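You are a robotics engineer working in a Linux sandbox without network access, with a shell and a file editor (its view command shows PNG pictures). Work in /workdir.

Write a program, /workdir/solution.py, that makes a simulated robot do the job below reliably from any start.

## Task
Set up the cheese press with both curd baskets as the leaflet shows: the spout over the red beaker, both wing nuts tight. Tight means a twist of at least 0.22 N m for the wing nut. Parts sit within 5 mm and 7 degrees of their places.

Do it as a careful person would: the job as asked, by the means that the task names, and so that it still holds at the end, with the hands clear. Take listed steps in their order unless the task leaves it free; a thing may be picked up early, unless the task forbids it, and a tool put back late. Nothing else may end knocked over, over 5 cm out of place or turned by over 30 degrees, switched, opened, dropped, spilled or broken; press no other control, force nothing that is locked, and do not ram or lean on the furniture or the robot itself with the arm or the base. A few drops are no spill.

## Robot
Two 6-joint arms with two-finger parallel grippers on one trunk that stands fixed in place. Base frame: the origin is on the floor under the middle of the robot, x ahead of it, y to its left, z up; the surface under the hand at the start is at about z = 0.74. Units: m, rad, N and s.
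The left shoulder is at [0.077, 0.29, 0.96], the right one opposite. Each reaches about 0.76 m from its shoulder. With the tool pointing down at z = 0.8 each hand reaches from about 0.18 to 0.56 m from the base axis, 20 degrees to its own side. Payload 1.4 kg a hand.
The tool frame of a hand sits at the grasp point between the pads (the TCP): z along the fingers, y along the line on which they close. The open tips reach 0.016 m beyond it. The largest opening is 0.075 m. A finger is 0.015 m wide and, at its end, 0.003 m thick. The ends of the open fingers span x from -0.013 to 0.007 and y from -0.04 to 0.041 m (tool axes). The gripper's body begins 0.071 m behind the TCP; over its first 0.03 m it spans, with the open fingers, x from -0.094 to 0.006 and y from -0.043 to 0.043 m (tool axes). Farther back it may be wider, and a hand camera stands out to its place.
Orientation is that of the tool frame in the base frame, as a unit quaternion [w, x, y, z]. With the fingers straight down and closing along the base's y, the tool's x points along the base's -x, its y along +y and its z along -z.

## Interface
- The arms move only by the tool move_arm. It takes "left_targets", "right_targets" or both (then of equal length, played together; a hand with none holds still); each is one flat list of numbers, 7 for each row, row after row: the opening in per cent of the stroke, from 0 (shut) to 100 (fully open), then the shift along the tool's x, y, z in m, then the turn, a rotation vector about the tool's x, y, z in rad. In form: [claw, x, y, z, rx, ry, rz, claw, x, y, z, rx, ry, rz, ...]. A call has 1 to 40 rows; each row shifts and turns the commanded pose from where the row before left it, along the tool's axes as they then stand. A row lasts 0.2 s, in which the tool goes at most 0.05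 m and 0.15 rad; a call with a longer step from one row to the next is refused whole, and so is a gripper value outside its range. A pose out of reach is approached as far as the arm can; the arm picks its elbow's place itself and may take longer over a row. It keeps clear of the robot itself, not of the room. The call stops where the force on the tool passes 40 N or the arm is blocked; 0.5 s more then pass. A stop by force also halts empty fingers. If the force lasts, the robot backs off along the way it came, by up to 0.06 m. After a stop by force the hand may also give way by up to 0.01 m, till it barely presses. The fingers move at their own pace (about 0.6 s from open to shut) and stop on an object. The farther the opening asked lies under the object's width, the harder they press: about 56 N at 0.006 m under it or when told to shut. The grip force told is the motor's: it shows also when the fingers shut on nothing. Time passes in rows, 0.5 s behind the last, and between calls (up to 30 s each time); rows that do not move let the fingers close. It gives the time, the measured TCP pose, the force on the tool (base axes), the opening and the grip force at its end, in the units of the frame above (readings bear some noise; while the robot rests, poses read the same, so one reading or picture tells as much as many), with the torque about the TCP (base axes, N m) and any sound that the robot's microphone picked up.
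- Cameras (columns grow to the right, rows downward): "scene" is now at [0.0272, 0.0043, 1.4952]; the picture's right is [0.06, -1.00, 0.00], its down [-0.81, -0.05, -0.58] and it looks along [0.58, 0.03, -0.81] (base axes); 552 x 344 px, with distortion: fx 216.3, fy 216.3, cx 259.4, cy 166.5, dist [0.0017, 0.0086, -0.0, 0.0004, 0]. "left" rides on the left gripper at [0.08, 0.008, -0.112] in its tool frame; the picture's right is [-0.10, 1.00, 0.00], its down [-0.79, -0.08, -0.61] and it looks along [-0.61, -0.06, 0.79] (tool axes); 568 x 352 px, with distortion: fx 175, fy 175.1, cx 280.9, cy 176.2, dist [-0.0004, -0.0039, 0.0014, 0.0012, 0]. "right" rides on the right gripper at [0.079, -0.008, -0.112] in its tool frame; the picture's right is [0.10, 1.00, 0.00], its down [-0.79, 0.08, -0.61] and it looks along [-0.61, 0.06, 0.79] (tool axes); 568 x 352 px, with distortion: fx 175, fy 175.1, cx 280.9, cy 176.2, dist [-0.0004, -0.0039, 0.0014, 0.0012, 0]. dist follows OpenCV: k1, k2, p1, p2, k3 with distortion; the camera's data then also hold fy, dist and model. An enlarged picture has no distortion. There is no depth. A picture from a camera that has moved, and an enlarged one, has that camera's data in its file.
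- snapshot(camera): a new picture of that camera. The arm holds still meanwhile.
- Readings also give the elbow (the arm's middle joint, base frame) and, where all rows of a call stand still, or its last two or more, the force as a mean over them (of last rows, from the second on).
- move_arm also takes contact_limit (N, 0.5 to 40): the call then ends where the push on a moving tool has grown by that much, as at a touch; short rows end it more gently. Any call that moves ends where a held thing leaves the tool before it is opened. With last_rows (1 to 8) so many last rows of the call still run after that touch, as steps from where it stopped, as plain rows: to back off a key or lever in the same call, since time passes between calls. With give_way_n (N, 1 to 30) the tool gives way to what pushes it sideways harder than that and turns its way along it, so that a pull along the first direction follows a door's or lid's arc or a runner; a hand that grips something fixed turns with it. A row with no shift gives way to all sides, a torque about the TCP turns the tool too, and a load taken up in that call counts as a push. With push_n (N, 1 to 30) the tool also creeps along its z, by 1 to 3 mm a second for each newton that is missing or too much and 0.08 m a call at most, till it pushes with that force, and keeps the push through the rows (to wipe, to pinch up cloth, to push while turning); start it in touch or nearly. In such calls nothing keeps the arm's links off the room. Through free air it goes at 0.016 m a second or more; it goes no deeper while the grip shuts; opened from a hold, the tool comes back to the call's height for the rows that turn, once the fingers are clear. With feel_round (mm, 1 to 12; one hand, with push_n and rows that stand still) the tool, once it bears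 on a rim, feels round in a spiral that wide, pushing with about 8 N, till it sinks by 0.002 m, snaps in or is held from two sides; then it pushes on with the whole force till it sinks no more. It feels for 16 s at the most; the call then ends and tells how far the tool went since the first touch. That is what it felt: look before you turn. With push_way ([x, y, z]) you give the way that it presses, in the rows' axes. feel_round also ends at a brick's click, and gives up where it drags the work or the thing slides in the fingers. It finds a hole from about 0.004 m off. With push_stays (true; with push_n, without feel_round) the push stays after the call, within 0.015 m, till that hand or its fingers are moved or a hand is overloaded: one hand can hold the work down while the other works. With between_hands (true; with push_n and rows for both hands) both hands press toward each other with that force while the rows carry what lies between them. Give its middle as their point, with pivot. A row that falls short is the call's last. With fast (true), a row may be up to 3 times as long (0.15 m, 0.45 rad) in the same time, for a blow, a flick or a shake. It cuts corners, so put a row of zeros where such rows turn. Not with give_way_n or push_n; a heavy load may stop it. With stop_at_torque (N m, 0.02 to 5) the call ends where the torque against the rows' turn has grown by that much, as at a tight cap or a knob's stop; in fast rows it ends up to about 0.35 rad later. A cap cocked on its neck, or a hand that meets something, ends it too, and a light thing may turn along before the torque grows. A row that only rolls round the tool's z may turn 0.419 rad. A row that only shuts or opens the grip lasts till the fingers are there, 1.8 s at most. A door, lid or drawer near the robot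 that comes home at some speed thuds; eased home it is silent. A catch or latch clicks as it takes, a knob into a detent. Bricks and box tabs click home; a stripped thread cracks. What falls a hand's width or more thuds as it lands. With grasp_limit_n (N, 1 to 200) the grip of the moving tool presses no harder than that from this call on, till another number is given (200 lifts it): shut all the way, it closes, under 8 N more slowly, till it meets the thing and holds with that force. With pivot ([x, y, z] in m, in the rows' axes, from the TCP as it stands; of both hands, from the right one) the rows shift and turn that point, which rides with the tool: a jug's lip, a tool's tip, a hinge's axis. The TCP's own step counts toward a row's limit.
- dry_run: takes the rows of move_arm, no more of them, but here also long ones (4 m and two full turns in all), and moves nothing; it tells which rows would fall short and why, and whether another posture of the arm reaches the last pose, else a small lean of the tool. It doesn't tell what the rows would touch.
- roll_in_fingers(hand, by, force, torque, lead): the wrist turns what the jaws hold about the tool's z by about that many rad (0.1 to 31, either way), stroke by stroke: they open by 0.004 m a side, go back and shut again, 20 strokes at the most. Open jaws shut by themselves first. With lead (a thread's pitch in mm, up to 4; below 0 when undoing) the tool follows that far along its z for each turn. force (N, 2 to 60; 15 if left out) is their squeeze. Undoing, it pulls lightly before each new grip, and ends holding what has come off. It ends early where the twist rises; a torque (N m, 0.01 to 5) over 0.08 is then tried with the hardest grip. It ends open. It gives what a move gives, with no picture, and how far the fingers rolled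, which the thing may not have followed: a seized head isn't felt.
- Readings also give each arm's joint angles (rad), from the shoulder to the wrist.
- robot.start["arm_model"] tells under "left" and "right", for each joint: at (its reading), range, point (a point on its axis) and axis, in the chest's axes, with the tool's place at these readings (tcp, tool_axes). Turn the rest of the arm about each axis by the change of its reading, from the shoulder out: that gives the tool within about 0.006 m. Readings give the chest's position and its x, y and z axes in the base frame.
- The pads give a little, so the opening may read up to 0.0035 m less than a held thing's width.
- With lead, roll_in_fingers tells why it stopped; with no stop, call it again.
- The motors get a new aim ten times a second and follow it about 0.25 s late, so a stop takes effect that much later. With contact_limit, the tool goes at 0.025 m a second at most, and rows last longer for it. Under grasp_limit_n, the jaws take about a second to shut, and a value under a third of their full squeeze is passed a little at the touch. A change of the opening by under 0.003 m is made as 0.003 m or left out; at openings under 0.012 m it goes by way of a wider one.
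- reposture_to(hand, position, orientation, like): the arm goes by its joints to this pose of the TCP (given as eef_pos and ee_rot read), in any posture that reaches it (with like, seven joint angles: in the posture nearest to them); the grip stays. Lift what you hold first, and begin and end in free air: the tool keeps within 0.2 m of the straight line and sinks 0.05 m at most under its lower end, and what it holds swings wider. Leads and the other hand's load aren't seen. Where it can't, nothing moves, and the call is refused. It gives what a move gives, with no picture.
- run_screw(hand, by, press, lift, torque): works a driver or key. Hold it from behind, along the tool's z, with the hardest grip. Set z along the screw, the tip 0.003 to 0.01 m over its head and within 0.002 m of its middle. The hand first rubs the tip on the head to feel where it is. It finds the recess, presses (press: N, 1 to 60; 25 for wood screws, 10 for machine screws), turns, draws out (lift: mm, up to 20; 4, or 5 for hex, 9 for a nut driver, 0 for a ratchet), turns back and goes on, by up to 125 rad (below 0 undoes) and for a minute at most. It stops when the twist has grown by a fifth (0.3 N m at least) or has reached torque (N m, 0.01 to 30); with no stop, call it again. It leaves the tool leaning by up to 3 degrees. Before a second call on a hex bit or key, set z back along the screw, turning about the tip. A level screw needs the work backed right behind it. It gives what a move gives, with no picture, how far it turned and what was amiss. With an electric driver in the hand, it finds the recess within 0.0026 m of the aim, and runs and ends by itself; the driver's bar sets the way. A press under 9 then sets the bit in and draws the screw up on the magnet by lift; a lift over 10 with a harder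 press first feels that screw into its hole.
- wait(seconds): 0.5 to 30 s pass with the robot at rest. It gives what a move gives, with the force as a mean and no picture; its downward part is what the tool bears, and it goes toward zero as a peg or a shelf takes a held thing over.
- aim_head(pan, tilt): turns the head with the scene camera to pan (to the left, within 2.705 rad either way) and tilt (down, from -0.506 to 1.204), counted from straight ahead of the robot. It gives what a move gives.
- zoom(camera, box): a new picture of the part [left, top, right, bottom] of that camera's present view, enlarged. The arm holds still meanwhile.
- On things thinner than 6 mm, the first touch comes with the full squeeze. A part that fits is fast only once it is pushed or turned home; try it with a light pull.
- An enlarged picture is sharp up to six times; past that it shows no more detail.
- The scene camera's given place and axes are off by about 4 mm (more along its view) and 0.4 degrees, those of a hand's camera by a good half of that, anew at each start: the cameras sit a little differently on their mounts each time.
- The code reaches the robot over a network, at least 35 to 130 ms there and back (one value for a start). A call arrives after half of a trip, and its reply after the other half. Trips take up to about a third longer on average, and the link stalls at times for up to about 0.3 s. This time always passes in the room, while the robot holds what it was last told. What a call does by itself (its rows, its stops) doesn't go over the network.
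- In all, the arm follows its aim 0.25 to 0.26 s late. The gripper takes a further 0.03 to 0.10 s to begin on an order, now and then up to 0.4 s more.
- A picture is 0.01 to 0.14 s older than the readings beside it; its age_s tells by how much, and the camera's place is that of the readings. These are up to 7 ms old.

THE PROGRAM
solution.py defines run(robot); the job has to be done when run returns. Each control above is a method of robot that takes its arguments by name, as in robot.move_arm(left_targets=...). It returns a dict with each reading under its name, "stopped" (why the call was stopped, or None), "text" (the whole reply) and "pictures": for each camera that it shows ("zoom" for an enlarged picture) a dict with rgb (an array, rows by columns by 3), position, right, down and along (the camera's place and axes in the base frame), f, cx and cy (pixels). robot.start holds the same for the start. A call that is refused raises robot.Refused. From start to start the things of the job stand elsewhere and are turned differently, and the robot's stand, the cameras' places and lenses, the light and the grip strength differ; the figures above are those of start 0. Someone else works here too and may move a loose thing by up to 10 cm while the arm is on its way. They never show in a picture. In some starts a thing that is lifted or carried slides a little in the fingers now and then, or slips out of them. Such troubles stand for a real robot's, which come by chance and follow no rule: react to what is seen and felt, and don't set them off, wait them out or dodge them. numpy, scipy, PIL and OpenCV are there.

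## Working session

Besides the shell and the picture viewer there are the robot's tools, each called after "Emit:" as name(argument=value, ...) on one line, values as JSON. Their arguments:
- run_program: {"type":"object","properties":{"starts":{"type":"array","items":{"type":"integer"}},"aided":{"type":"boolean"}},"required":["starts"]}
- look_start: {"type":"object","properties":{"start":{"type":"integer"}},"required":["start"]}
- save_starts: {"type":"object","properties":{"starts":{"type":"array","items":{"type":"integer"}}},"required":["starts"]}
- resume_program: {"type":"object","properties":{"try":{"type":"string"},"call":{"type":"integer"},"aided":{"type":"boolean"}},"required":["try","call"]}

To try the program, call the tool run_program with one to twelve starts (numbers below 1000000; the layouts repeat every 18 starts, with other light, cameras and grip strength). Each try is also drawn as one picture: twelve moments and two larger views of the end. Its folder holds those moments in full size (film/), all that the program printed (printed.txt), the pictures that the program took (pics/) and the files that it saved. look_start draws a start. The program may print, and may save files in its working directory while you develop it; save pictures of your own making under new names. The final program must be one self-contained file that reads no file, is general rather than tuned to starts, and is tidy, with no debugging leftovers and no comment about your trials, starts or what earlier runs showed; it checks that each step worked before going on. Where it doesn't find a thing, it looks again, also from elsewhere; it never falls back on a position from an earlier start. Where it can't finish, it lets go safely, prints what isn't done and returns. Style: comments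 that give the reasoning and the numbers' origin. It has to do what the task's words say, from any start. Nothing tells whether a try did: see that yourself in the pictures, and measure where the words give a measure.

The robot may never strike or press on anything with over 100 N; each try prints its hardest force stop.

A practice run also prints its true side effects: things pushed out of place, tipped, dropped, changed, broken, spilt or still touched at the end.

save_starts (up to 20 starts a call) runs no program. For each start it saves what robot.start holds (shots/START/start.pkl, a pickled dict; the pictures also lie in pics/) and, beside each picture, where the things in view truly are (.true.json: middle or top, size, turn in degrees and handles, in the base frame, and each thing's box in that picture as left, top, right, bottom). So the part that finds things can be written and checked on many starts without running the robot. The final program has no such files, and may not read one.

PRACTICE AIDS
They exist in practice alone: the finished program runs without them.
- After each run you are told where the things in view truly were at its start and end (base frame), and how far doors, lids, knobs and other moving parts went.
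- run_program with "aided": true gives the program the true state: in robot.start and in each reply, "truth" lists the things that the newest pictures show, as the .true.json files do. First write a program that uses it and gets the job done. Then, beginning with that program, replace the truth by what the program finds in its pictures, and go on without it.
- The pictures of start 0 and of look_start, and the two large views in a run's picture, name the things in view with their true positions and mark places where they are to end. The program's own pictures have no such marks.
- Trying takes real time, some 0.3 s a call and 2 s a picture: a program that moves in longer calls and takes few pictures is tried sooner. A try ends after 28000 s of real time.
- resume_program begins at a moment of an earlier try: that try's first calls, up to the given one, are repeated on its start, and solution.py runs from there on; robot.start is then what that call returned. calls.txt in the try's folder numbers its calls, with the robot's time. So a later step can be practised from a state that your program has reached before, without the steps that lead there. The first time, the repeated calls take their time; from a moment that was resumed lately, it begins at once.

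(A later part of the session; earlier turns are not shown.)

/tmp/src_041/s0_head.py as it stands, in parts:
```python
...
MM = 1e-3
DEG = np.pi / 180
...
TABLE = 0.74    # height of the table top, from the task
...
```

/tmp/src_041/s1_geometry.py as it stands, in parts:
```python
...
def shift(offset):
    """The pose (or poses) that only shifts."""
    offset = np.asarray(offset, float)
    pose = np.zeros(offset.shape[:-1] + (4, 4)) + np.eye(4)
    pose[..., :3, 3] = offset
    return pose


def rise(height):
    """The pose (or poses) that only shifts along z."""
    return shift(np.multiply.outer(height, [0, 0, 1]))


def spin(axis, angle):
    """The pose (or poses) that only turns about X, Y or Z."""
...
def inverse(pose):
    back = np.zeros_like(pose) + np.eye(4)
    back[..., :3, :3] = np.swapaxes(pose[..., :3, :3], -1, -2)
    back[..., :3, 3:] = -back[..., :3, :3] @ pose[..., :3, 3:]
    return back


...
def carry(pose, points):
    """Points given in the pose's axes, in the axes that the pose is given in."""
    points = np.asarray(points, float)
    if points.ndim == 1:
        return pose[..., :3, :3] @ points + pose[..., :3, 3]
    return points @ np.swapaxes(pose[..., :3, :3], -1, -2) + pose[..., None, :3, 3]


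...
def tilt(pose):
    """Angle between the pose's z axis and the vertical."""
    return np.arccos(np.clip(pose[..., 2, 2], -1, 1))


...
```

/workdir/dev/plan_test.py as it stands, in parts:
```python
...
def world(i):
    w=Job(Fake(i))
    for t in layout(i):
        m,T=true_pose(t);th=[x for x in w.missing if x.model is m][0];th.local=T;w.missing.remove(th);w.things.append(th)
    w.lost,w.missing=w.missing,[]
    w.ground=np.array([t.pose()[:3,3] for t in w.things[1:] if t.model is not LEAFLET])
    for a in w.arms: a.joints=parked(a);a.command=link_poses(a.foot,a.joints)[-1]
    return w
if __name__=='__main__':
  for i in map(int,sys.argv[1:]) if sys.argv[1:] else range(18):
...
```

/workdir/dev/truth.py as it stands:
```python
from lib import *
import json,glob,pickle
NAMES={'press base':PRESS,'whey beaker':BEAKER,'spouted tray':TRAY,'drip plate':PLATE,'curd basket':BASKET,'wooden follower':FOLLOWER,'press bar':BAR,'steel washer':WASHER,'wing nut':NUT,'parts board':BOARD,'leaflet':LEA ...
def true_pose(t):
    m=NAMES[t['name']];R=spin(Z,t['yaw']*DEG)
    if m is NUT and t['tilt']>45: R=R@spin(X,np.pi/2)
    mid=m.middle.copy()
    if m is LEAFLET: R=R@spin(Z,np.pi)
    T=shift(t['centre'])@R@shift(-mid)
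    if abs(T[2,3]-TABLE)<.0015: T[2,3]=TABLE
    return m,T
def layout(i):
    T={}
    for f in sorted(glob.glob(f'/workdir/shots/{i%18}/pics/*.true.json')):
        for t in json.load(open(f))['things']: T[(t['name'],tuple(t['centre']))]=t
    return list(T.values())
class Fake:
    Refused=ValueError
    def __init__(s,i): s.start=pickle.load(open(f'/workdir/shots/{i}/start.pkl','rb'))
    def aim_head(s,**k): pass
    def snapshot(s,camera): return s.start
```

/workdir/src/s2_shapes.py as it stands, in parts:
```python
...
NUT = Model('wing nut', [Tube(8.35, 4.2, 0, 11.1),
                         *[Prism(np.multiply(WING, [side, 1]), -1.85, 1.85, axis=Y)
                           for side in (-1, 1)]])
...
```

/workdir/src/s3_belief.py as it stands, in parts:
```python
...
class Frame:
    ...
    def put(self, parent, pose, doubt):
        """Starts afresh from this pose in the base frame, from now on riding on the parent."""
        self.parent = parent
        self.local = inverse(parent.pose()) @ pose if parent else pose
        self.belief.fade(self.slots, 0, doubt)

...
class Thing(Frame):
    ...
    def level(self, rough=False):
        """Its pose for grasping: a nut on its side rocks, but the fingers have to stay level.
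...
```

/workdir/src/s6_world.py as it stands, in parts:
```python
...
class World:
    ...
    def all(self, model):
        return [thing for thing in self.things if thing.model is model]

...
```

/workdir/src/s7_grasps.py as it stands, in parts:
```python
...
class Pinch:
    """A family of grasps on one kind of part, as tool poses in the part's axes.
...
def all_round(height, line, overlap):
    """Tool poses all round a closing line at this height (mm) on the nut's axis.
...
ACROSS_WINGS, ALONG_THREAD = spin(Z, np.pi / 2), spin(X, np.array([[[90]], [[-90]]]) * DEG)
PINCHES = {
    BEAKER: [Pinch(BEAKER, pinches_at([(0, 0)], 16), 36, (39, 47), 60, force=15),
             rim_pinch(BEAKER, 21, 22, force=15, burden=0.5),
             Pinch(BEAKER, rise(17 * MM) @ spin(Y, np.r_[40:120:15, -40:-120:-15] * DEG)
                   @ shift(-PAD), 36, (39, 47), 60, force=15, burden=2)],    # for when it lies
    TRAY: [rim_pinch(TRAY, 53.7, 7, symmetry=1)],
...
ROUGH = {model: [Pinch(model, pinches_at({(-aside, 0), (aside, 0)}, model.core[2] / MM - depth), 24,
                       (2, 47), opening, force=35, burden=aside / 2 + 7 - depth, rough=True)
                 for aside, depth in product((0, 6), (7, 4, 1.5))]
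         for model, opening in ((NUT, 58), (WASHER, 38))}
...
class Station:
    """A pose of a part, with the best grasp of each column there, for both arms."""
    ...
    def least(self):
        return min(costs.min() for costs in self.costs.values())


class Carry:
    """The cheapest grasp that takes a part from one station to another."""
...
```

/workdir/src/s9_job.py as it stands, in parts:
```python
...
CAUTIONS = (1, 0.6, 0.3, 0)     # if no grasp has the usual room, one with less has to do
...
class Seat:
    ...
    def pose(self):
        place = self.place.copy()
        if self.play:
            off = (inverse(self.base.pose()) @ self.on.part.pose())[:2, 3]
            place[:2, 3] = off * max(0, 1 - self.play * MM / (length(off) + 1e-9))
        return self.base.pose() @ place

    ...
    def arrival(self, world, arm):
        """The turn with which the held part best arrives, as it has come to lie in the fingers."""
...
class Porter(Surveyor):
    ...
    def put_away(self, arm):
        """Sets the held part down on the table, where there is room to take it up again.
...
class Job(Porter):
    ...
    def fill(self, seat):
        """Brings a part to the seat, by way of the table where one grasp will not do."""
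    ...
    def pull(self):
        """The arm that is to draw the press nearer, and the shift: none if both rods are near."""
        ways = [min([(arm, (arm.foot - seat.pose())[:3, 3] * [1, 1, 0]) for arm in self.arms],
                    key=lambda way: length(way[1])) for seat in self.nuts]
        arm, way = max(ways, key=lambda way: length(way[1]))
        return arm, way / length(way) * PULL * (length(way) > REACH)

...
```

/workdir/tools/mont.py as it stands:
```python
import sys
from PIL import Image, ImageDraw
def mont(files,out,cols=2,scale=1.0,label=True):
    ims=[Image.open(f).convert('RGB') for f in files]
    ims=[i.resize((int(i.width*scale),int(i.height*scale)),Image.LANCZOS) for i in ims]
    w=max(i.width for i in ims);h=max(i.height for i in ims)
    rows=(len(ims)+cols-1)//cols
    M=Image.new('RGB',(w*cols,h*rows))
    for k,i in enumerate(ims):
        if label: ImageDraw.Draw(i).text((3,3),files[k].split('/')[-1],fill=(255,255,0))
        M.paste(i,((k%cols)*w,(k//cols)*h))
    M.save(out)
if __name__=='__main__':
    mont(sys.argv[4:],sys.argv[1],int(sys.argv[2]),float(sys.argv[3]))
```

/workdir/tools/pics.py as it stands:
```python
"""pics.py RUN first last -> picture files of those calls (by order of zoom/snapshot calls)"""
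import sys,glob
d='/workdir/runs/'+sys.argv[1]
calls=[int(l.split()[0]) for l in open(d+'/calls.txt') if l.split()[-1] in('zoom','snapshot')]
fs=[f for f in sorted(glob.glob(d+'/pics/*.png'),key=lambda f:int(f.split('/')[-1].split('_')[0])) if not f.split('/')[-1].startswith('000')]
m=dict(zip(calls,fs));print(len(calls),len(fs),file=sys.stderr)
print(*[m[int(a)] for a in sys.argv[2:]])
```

View /workdir/runs/059_start157/film.png

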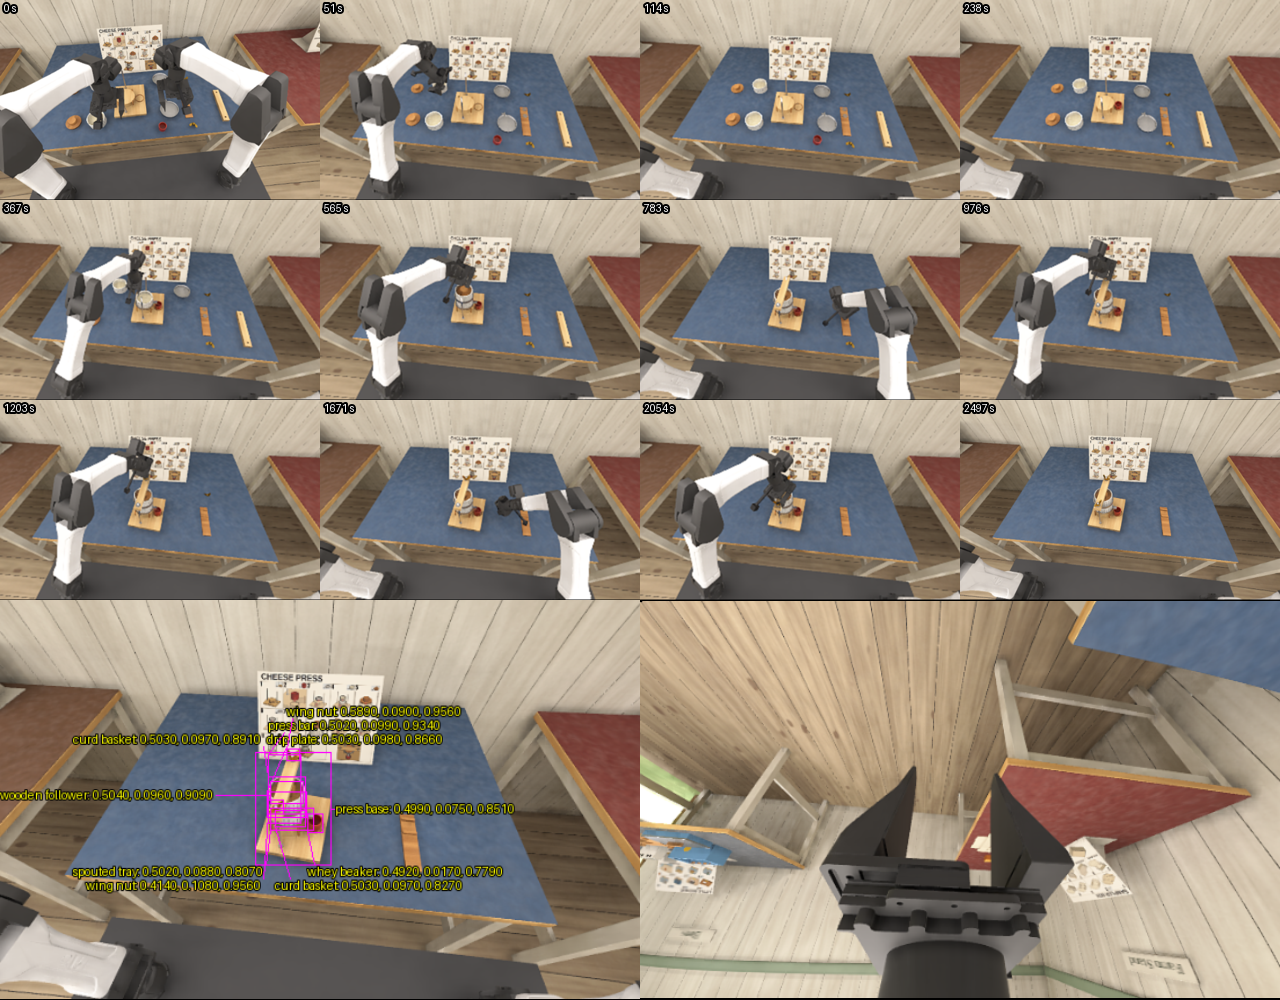

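```bash
cd /workdir && cat > dev/t71.py <<'EOF'
from plan_test import *
rng=np.random.default_rng(int(sys.argv[1]))
def errors(w):
    for a in w.arms:
        a.offset[:]=rng.normal(0,[1*DEG]*3+[3.5*DEG]*3);a.foot_error[:]=rng.normal(0,10*MM,3)
if __name__=='__main__':
  for k in range(int(sys.argv[2])):
    w=world(13);errors(w)
    w.press.local=shift(w.pull()[1])@w.press.local
    for s in w.seats[:-2]:
        th=[t for t in w.all(s.model) if t.parent is not w.press][0];th.put(w.press,s.pose(),np.zeros((6,6)));s.part=th
    far,near=sorted(w.all(NUT),key=lambda n:-n.pose()[0,3])
    near.put(w.press,w.nuts[1].pose(),np.zeros((6,6)));w.nuts[1].part=near
    out=[];t0=time.time()
    for c in CAUTIONS:
        st=Station(w,far,far.level(),caution=c);out.append(' '.join(f'{k[0].side[0]}{PINCHES[NUT].index(k[1])}:{np.isfinite(v).sum()}' for k,v in st.costs.items() if np.isfinite(v).any()) or '-')
    legs=[]
    def move(th,c,to):
        a=c.arm;a.way=c;c.roll=np.eye(4);a.held=th;th.put(a,a.pose()@inverse(c.tool),np.zeros((6,6)))
        if to is None:
            got=[];w.set_down=lambda arm,seat:got.append(seat);w.put_away(a);to=got[0]
        T=to.arrival(w,a);a.held=a.way=None
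        legs.append(f"{a.side[0]}{(PINCHES[NUT]+ROUGH[NUT]).index(c.pinch)}/{c.cost:.1f}>{to.pose()[:2,3].round(2)}t{tilt(to.pose())/DEG:.0f}")
        th.put(to.base,to.pose(),np.zeros((6,6)))
    w.move=move
    try: w.fill(w.nuts[0])
    except Trouble as t: legs.append('FAIL '+str(t)[:12])
    print(k,' | '.join(out),'::',' + '.join(legs),'%.0fs'%(time.time()-t0),flush=True)
EOF
(timeout 280 python dev/t71.py 1 10 > /tmp/a.txt 2>&1 &) ; timeout 280 python dev/t71.py 2 10; cat /tmp/a.txt
```

```text
0 r1:3 r2:3 | r1:3 r2:3 | r1:3 r2:3 | r1:3 r2:3 :: r1/6.0>[ 0.63 -0.32]t90 + r1/6.3>[ 0.46 -0.34]t90 + r1/3.7>[0.41 0.11]t0 16s
1 r1:4 r2:4 | r1:4 r2:4 | r1:4 r2:4 | r1:4 r2:4 :: r1/6.6>[ 0.51 -0.35]t90 + r0/2.5>[ 0.5  -0.39]t0 + r0/1.4>[0.41 0.11]t0 11s
2 r1:3 r2:3 | r1:3 r2:3 | r1:3 r2:3 | r1:3 r2:3 :: r1/6.6>[ 0.48 -0.4 ]t90 + r1/3.7>[0.41 0.11]t0 11s
3 r1:3 r2:3 | r1:3 r2:3 | r1:3 r2:4 | r1:3 r2:4 :: r1/6.3>[ 0.54 -0.12]t90 + r1/5.8>[0.41 0.11]t0 11s
4 r1:3 r2:3 | r1:3 r2:3 | r1:3 r2:3 | r1:3 r2:4 :: r1/6.6>[ 0.4  -0.11]t90 + r1/3.4>[ 0.42 -0.11]t0 + l0/1.0>[0.41 0.11]t0 14s
5 r1:4 r2:5 | r1:4 r2:5 | r1:5 r2:5 | r1:5 r2:5 :: r1/6.0>[ 0.49 -0.09]t90 + r1/4.7>[0.41 0.11]t0 12s
6 r1:4 r2:4 | r1:4 r2:4 | r1:4 r2:4 | r1:4 r2:4 :: r1/7.1>[ 0.47 -0.36]t90 + r0/2.4>[ 0.48 -0.38]t0 + r0/1.4>[0.41 0.11]t0 13s
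7 r1:3 r2:4 | r1:3 r2:4 | r1:3 r2:4 | r1:4 r2:4 :: r1/6.0>[ 0.53 -0.38]t90 + r1/4.8>[0.41 0.11]t0 10s
8 r1:3 r2:3 | r1:3 r2:3 | r1:3 r2:3 | r1:3 r2:3 :: r1/6.2>[ 0.55 -0.15]t90 + r1/5.2>[ 0.46 -0.14]t90 + r1/3.8>[ 0.38 -0.1 ]t0 + l0/0.9>[0.41 0.11]t0 18s
9 r1:3 r2:4 | r1:4 r2:4 | r1:4 r2:4 | r1:4 r2:4 :: r1/6.1>[ 0.5  -0.34]t90 + r1/3.5>[0.41 0.11]t0 11s
0 r1:4 r2:4 | r1:4 r2:4 | r1:4 r2:4 | r1:4 r2:4 :: r1/5.9>[ 0.63 -0.32]t90 + r1/6.2>[ 0.46 -0.34]t90 + r1/3.7>[0.41 0.11]t0 16s
1 r1:4 r2:4 | r1:4 r2:4 | r1:4 r2:4 | r1:4 r2:4 :: r1/6.0>[ 0.57 -0.22]t90 + r1/3.9>[0.41 0.11]t0 11s
2 r1:3 r2:3 | r1:3 r2:3 | r1:3 r2:3 | r1:3 r2:3 :: r1/6.6>[ 0.46 -0.14]t90 + r1/4.0>[ 0.39 -0.11]t0 + l0/0.8>[0.41 0.11]t0 13s
3 r1:3 r2:3 | r1:3 r2:4 | r1:3 r2:4 | r1:3 r2:4 :: r1/6.3>[ 0.45 -0.18]t90 + r1/3.7>[0.41 0.11]t0 12s
4 r1:3 r2:3 | r1:3 r2:4 | r1:3 r2:4 | r1:3 r2:4 :: r1/6.5>[ 0.39 -0.18]t90 + r1/3.9>[ 0.4  -0.17]t0 + l0/1.2>[0.41 0.11]t0 14s
5 r1:3 r2:3 | r1:3 r2:4 | r1:3 r2:4 | r1:3 r2:4 :: r1/6.4>[ 0.58 -0.09]t90 + r1/5.9>[ 0.36 -0.17]t90 + l0/2.3>[ 0.38 -0.12]t0 + l0/1.3>[0.41 0.11]t0 20s
6 r1:3 r2:3 | r1:3 r2:4 | r1:3 r2:4 | r1:3 r2:4 :: r1/6.2>[ 0.49 -0.19]t90 + r1/3.8>[0.41 0.11]t0 19s
7 r1:4 r2:4 | r1:4 r2:4 | r1:4 r2:4 | r1:4 r2:4 :: r1/6.1>[ 0.5 -0.2]t90 + r1/3.3>[ 0.52 -0.17]t0 + r0/1.4>[0.41 0.11]t0 12s
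```

```bash
cd /workdir && rm -f view/*; python - <<'EOF'
L=[l.split() for l in open('/workdir/runs/059_start157/calls.txt')]
s=''
for l in L[1195:1620]:
    s+=(f' [{l[0]}]' if int(l[0])%10==0 else '')+{'move_arm':'m','zoom':'z','wait':'w','reposture_to':'R','snapshot':'S'}[l[-1]]
print(s)
EOF
```

```text
mmmm [1200]mmmmmRzmmm [1210]mmmmmmmmmm [1220]mmmmmmmmmm [1230]mRzmmmRmmz [1240]mmzmmmmmmm [1250]mmmzwzmmmm [1260]mmmmmmmmmm [1270]Rzzzzzzzzz [1280]zzzzzzzzzz [1290]zzzzzzzzzz [1300]zzzzzzzzzz [1310]zzzzzzzzzz [1320]zzzzzzzzzz [1330]zzzzzzzzzz [1340]zmmmzmmzmm [1350]mmmmmmmmmm [1360]mzwzmmmmmm [1370]mmmmmmmmmm [1380]mRzzzzzzzz [1390]zzmmmzmzmm [1400]mmmmmmmmmz [1410]mmmmmmmmmm [1420]mmmmmmmmRz [1430]zzzzzzzzzm [1440]mmzmzmmmmm [1450]mmmmmmmmmz [1460]wzmmmmmmmm [1470]mmmmmmmmmm [1480]mRzzzzzzzz [1490]zzmmzwzmmz [1500]wzmmmmmmmm [1510]mmmmmmmzmm [1520]mmmmmmmmmm [1530]mmmmRzzzzz [1540]zzzzzmmzmz [1550]mmmmmmmmmm [1560]mmzmmmmmmm [1570]mmmmmmmmmm [1580]Rzzzzzzzzz [1590]zmmzmmzmmm [1600]mmmmmmmmzm [1610]mmmmmmmmmm [1620]m
```

```bash
cd /workdir && python tools/mont.py view/a157.png 5 0.6 $(python tools/pics.py 059_start157 1240 1243 1254 1256 1272 1280 1292 1345 1348 1362 1364 1391 1396 1398 1410 1439 1443 1445 1460 1491 1495 1501 1518 1545 1548 2>/dev/null)
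```

```text
Traceback (most recent call last):
  File "/workdir/tools/mont.py", line 14, in <module>
    mont(sys.argv[4:],sys.argv[1],int(sys.argv[2]),float(sys.argv[3]))
    ~~~~^^^^^^^^^^^^^^^^^^^^^^^^^^^^^^^^^^^^^^^^^^^^^^^^^^^^^^^^^^^^^^
  File "/workdir/tools/mont.py", line 6, in mont
    w=max(i.width for i in ims);h=max(i.height for i in ims)
ValueError: max() iterable argument is empty
```

View /workdir/view/a157.png

```text
The path /workdir/view/a157.png does not exist. Please provide a valid path.
```

```bash
cd /workdir && python tools/pics.py 059_start157 1240 2>&1 | tail -3; ls runs/059_start157/pics | wc -l; ls runs/059_start157/pics | sort -n | tail -3; grep -c zoom runs/059_start157/calls.txt; grep -n " zoom" runs/059_start157/calls.txt | awk '$1+0>1235 && $1+0<1275' | tr '\n' ';'
```

```text
    print(*[m[int(a)] for a in sys.argv[2:]])
            ~^^^^^^^^
KeyError: 1240
1174
2352_zoom.png
2353_zoom.json
2353_zoom.png
583
1239:1239 1303.3 s zoom;1242:1242 1305.5 s zoom;1253:1253 1315.4 s zoom;1255:1255 1316.6 s zoom;1271:1271 1336.6 s zoom;1272:1272 1336.7 s zoom;1273:1273 1336.8 s zoom;1274:1274 1336.9 s zoom;
```

```bash
cd /workdir && python tools/mont.py view/a157.png 5 0.6 $(python tools/pics.py 059_start157 1239 1242 1253 1255 1271 1279 1291 1344 1347 1361 1363 1390 1395 1397 1409 1438 1442 1444 1459 1490 1494 1500 1517 1544 1547) && ls view
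```

```text
584 584
Traceback (most recent call last):
  File "/workdir/tools/pics.py", line 7, in <module>
    print(*[m[int(a)] for a in sys.argv[2:]])
            ~^^^^^^^^
KeyError: 1500
Traceback (most recent call last):
  File "/workdir/tools/mont.py", line 14, in <module>
    mont(sys.argv[4:],sys.argv[1],int(sys.argv[2]),float(sys.argv[3]))
    ~~~~^^^^^^^^^^^^^^^^^^^^^^^^^^^^^^^^^^^^^^^^^^^^^^^^^^^^^^^^^^^^^^
  File "/workdir/tools/mont.py", line 6, in mont
    w=max(i.width for i in ims);h=max(i.height for i in ims)
ValueError: max() iterable argument is empty
```

```bash
cd /workdir && sed -i 's/print(\*\[m\[int(a)\] for a in sys.argv\[2:\]\])/print(*[m[min(m,key=lambda c:abs(c-int(a)))] for a in sys.argv[2:]])/' tools/pics.py && python tools/mont.py view/a157.png 5 0.6 $(python tools/pics.py 059_start157 1239 1242 1253 1255 1271 1279 1291 1344 1347 1361 1363 1390 1395 1397 1409 1438 1442 1444 1459 1490 1494 1500 1517 1544 1547) && ls view
```

```text
a157.png584 584
```

View /workdir/view/a157.png

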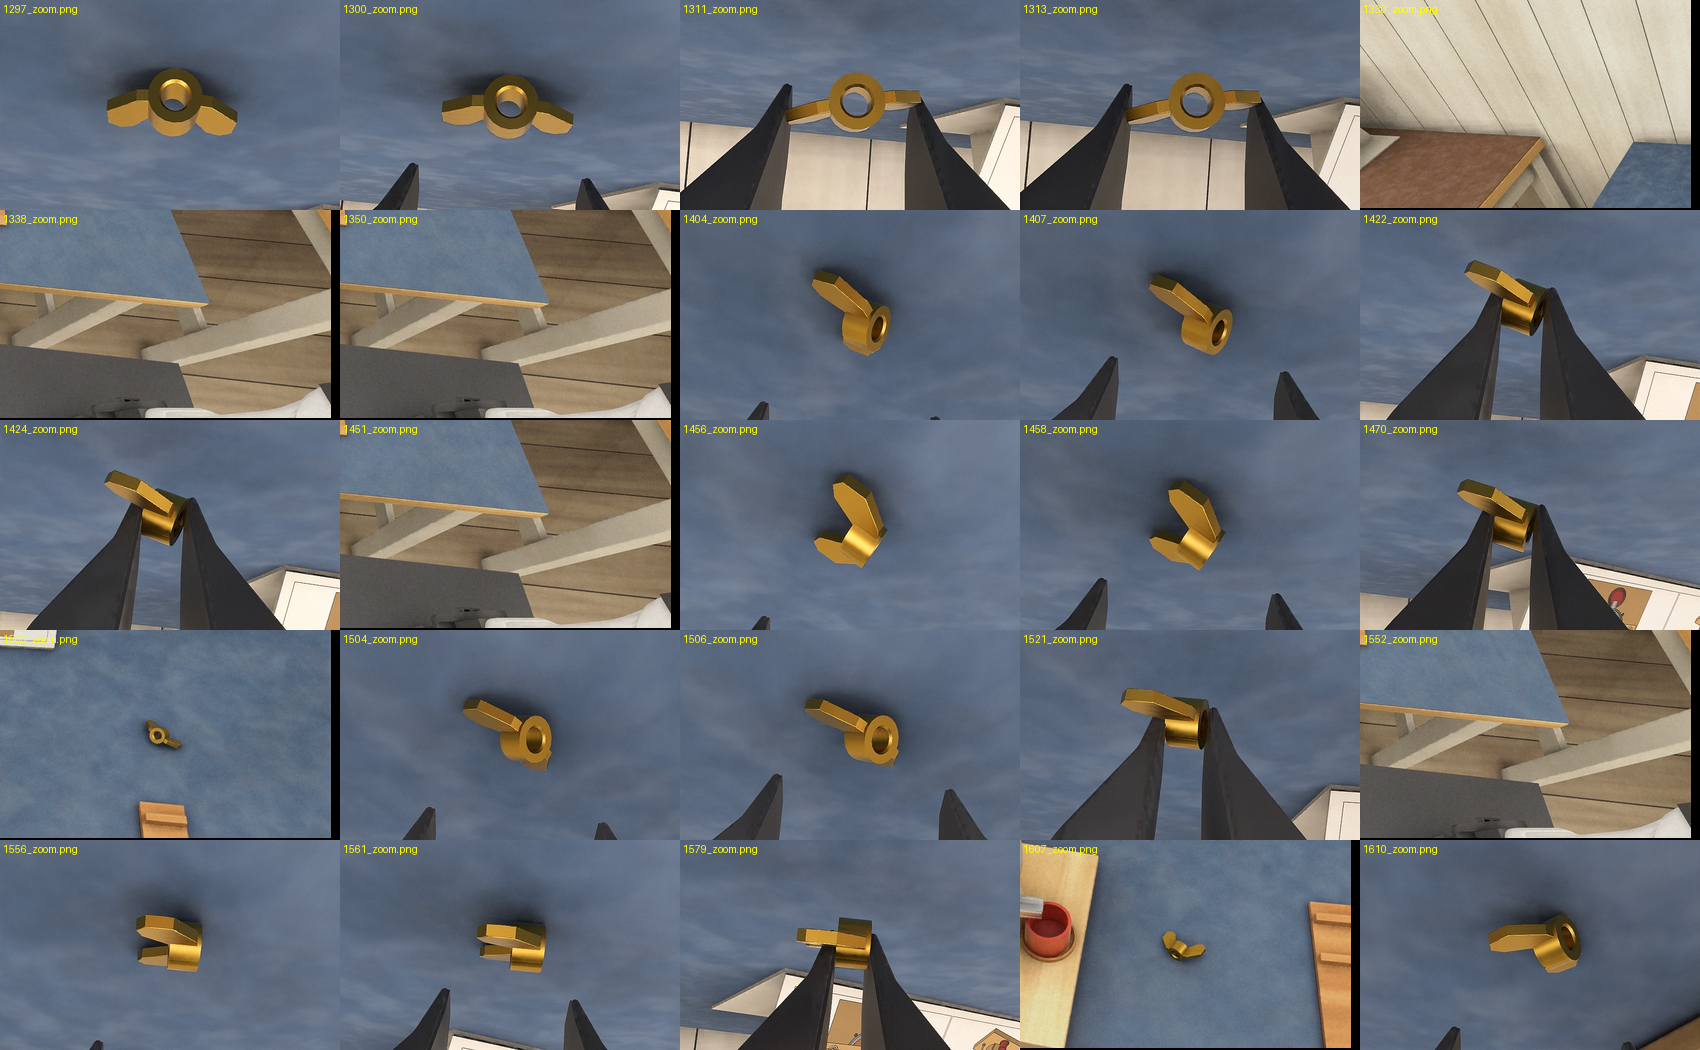

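```bash
cd /workdir && cat > dev/t72.py <<'EOF'
from plan_test import *
rng=np.random.default_rng(int(sys.argv[1]))
def errors(w):
    for a in w.arms:
        a.offset[:]=rng.normal(0,[1*DEG]*3+[3.5*DEG]*3);a.foot_error[:]=rng.normal(0,10*MM,3)
def fam(x,z,skews,overlap): return np.concatenate([all_round(0,shift([s*x*MM,0,z*MM])@spin(Y,s*a*DEG)@ACROSS_WINGS,overlap).reshape(-1,4,4) for s in (1,-1) for a in skews])
F={'tips':PINCHES[NUT][1],
   'sk12':Pinch(NUT,fam(0,15.5,[12],6.5),2,(38,47),58),
   'sk25':Pinch(NUT,fam(0,15.5,[25],6.5),2,(38,47),56),
   'wing':Pinch(NUT,fam(17.5,15,[33],6.5),2,(9,16),22),
   **{f'R{i}':p for i,p in enumerate(ROUGH[NUT]) if i in(0,3,4)}}
print({k:p.tools.shape for k,p in F.items()})
dx=float(sys.argv[3])*MM
for k in range(int(sys.argv[2])):
    w=world(10);errors(w);nut=min(w.all(NUT),key=lambda n:n.pose()[0,3]);nut.local=shift([dx,0,0])@nut.local
    out=[]
    for name,p in F.items():
        r='-'
        for c in CAUTIONS:
            st=Station(w,nut,nut.level(p.rough),0,{NUT:[p]},caution=c)
            if st.least()<np.inf:
                cy=Carry(st,st);T=nut.level(p.rough)@cy.tool;r=f'{c}{cy.arm.side[0]}{np.degrees(np.arcsin(-T[2,0])):.0f}/{np.degrees(np.arctan2(T[0,1],T[1,1]))%360:.0f}';break
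        out.append(f'{name}:{r:12}')
    print(k,*out,flush=True)
EOF
(timeout 280 python dev/t72.py 1 12 -10 > /tmp/a.txt 2>&1 &) ; timeout 280 python dev/t72.py 1 12 0; sleep 3; cat /tmp/a.txt
```

```text
{'tips': (2, 72, 4, 4), 'sk12': (2, 144, 4, 4), 'sk25': (2, 144, 4, 4), 'wing': (2, 64, 4, 4), 'R0': (24, 15, 4, 4), 'R3': (24, 30, 4, 4), 'R4': (24, 30, 4, 4)}
0 tips:-            sk12:-            sk25:0.3r-10/360  wing:1r-5/352     R0:0l-20/0      R3:0.6r-10/0    R4:0.6r-10/0   
1 tips:1l-15/25     sk12:1l-5/13      sk25:1l-5/360     wing:1l-5/352     R0:1l-10/0      R3:1l-10/0      R4:1l-10/0     
2 tips:1l-15/25     sk12:1r-10/13     sk25:0.6l-15/360  wing:1r-10/352    R0:1r-10/0      R3:1r-10/0      R4:1r-10/345   
3 tips:0.6l-15/25   sk12:1l-5/13      sk25:1l-10/360    wing:1l-10/352    R0:1l-10/0      R3:1l-10/0      R4:1l-10/0     
4 tips:0.6l-15/25   sk12:0.6l-15/13   sk25:0.6l-15/360  wing:0.3l-15/352  R0:0.3l-20/345  R3:1l-20/0      R4:1l-20/0     
5 tips:0.3r-15/25   sk12:1r-10/13     sk25:1r-5/360     wing:1r-5/352     R0:1r-10/0      R3:1r-10/345    R4:1r-10/345   
6 tips:-            sk12:0.3r-10/13   sk25:0.3l-15/360  wing:1l-5/352     R0:-            R3:0.3l-10/0    R4:0.3l-10/0   
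7 tips:0.3l-15/25   sk12:1l-10/13     sk25:1l-5/360     wing:1l-5/352     R0:1l-10/0      R3:1l-10/0      R4:1l-10/0     
8 tips:-            sk12:-            sk25:0l-15/360    wing:1r-5/352     R0:-            R3:0l-10/0      R4:0l-10/0     
9 tips:0.6l-15/25   sk12:1l-10/13     sk25:1l-5/360     wing:1l-5/352     R0:1l-10/0      R3:1l-10/0      R4:1l-10/0     
10 tips:1l-15/25     sk12:1l-10/13     sk25:1l-5/360     wing:1l-5/352     R0:1l-10/0      R3:1l-10/0      R4:1l-10/0     
11 tips:1l-15/25     sk12:1r-5/13      sk25:1r-5/360     wing:1r-5/352     R0:1r-10/0      R3:1r-10/0      R4:1l-10/345   
{'tips': (2, 72, 4, 4), 'sk12': (2, 144, 4, 4), 'sk25': (2, 144, 4, 4), 'wing': (2, 64, 4, 4), 'R0': (24, 15, 4, 4), 'R3': (24, 30, 4, 4), 'R4': (24, 30, 4, 4)}
0 tips:-            sk12:-            sk25:-            wing:-            R0:-            R3:-            R4:-           
1 tips:-            sk12:0l-15/13     sk25:1l-5/360     wing:1l-5/352     R0:1l-20/0      R3:1l-10/0      R4:1l-10/0     
2 tips:-            sk12:0l-15/13     sk25:1r-10/360    wing:1r-10/352    R0:1l-20/0      R3:1r-10/0      R4:1r-10/0     
3 tips:-            sk12:0l-15/13     sk25:1l-5/360     wing:1l-10/352    R0:0.6l-20/0    R3:1l-10/0      R4:1l-10/0     
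4 tips:-            sk12:0l-15/13     sk25:0.6l-15/360  wing:0.6l-15/352  R0:1l-20/0      R3:1l-20/15     R4:1l-20/0     
5 tips:-            sk12:-            sk25:0.3r-5/360   wing:1r-5/352     R0:-            R3:0.6r-10/0    R4:0.6r-10/0   
6 tips:-            sk12:-            sk25:-            wing:0l-10/352    R0:-            R3:-            R4:-           
7 tips:-            sk12:-            sk25:0.6l-5/360   wing:1l-5/352     R0:0l-20/0      R3:1l-20/0      R4:0.6l-20/0   
8 tips:-            sk12:-            sk25:-            wing:-            R0:-            R3:-            R4:-           
9 tips:-            sk12:0l-15/13     sk25:1l-10/360    wing:1l-5/352     R0:1l-20/0      R3:1l-10/0      R4:1l-20/0     
10 tips:-            sk12:0l-15/13     sk25:1l-5/360     wing:1l-5/352     R0:1l-20/0      R3:1l-10/0      R4:1l-10/0     
11 tips:-            sk12:0l-15/13     sk25:1r-5/360     wing:1r-5/352     R0:1l-20/0      R3:1r-10/0      R4:1r-10/0     
```

```bash
cd /workdir && cat tools/sub.py && cp -r src /tmp/src059 && cat > dev/t73.py <<'EOF'
from plan_test import *
rng=np.random.default_rng(int(sys.argv[1]))
def errors(w):
    for a in w.arms:
        a.offset[:]=rng.normal(0,[1*DEG]*3+[3.5*DEG]*3);a.foot_error[:]=rng.normal(0,10*MM,3)
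ALL=PINCHES[NUT]+ROUGH[NUT]+globals().get('ASKEW',{NUT:[]})[NUT]
for k in range(int(sys.argv[2])):
    w=world(13);errors(w)
    w.press.local=shift(w.pull()[1])@w.press.local
    for s in w.seats[:-2]:
        th=[t for t in w.all(s.model) if t.parent is not w.press][0];th.put(w.press,s.pose(),np.zeros((6,6)));s.part=th
    far,near=sorted(w.all(NUT),key=lambda n:-n.pose()[0,3])
    near.put(w.press,w.nuts[1].pose(),np.zeros((6,6)));w.nuts[1].part=near
    yaw=rng.uniform(-180,180);T=shift([rng.uniform(.52,.66),rng.uniform(-.2,-.13),0])@spin(Z,yaw*DEG)@spin(X,118*DEG)
    far.local=rise(TABLE-carry(T,NUT.hull)[:,2].min())@T
    t0=time.time();legs=[]
    def move(th,c,to):
        a=c.arm;a.way=c;c.roll=np.eye(4);a.held=th;real=inverse(th.level(c.pinch.rough))@th.pose();th.put(a,a.pose()@inverse(c.tool),np.zeros((6,6)))
        if to is None:
            got=[];w.set_down=lambda arm,seat:got.append(seat);w.put_away(a);to=got[0]
        T=to.arrival(w,a);a.held=a.way=None
        P=to.pose()@real if c.pinch.rough else to.pose()
        legs.append(f"{a.side[0]}{ALL.index(c.pinch)}/{c.cost:.1f}>{to.pose()[:2,3].round(2)}t{tilt(P)/DEG:.0f}")
        th.put(to.base,P,np.zeros((6,6)))
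    w.move=move
    try: w.fill(w.nuts[0])
    except Trouble as t: legs.append('FAIL '+str(t)[:12])
    print(k,T[:2,3].round(2),round(yaw),'::',' + '.join(legs),'%.0fs'%(time.time()-t0),flush=True)
EOF
(timeout 250 python dev/t73.py 1 7 > /tmp/a.txt 2>&1 &) ; timeout 250 python dev/t73.py 2 7; sleep 5; cat /tmp/a.txt
```

```text
def sub(p,*pairs):
    p='/workdir/'+(p if '/' in p else 'src/'+p);s=open(p).read()
    for a,b in pairs:
        assert a in s,(p,a);s=s.replace(a,b)
    open(p,'w').write(s)
def cut(p,start,end,new):
    p='/workdir/'+(p if '/' in p else 'src/'+p);s=open(p).read();a=s.index(start);b=s.index(end,a) if end else len(s)
    open(p,'w').write(s[:a]+new+s[b:])
0 [ 0.55 -0.18] -39 :: r2/7.8>[0.41 0.11]t0 6s
1 [ 0.64 -0.16] -22 :: r4/1.3>[ 0.21 -0.52]t118 + r2/7.3>[0.41 0.11]t0 8s
2 [ 0.55 -0.16] -118 :: r2/7.3>[0.41 0.11]t0 5s
3 [ 0.65 -0.15] -73 :: r2/7.4>[0.41 0.11]t0 4s
4 [ 0.65 -0.13] -77 :: r2/7.6>[0.41 0.11]t0 5s
5 [ 0.63 -0.14] -19 :: r2/8.5>[0.41 0.11]t0 5s
6 [ 0.54 -0.13] 115 :: r2/8.5>[ 0.44 -0.15]t90 + r1/3.8>[0.41 0.11]t0 13s
0 [ 0.56 -0.15] -107 :: r2/7.4>[0.41 0.11]t0 6s
1 [ 0.64 -0.16] 51 :: FAIL neither arm  38s
2 [ 0.61 -0.15] -177 :: r4/1.0>[ 0.23 -0.53]t118 + r2/7.4>[0.41 0.11]t0 8s
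```

```bash
cd /workdir && rm -f view/*; cat > tools/seq.py <<'EOF'
import sys
L=[l.split() for l in open(f'/workdir/runs/{sys.argv[1]}/calls.txt')]
a,b=(int(x) for x in sys.argv[2:4]) if len(sys.argv)>2 else (0,len(L))
print(''.join((f' [{l[0]}]' if int(l[0])%10==0 else '')+{'move_arm':'m','zoom':'z','wait':'w','reposture_to':'R','snapshot':'S','aim_head':'H'}[l[-1]] for l in L[a:b]))
EOF
n=$(wc -l < runs/059_start162/calls.txt); python tools/seq.py 059_start162 $((n-190)) $n; cat /tmp/a.txt
```

```text
z [650]wzwzwzwzwz [660]wmmmzwzwzw [670]zmRmmmmzwz [680]mmzwzmmmmm [690]mmmzmmmzzz [700]mmzzzmmmmm [710]mmmmmmmzmm [720]mzzmmzmmzm [730]mmmmmmmzwz [740]wzwmmzzzmz [750]zzmmmmmmmm [760]mmmzmmmzzm [770]Rmmzwzwzwm [780]zmmmmmmmmm [790]mmmmzmmzzw [800]zzmzzzmmmm [810]mmmmmmmmmm [820]mmmmRzzzzz [830]zzzzzzzzz
0 [ 0.56 -0.15] -107 :: r2/7.4>[0.41 0.11]t0 6s
1 [ 0.64 -0.16] 51 :: FAIL neither arm  38s
2 [ 0.61 -0.15] -177 :: r4/1.0>[ 0.23 -0.53]t118 + r2/7.4>[0.41 0.11]t0 8s
3 [ 0.55 -0.14] 97 :: r2/8.5>[ 0.5  -0.14]t90 + r1/4.4>[0.41 0.11]t0 10s
```

```bash
cd /workdir && python tools/mont.py view/a162.png 5 0.6 $(python tools/pics.py 059_start162 773 775 779 780 794 797 798 800 801 803 804 805 825 826 827) && ls view
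```

```text
a162.png306 306
```

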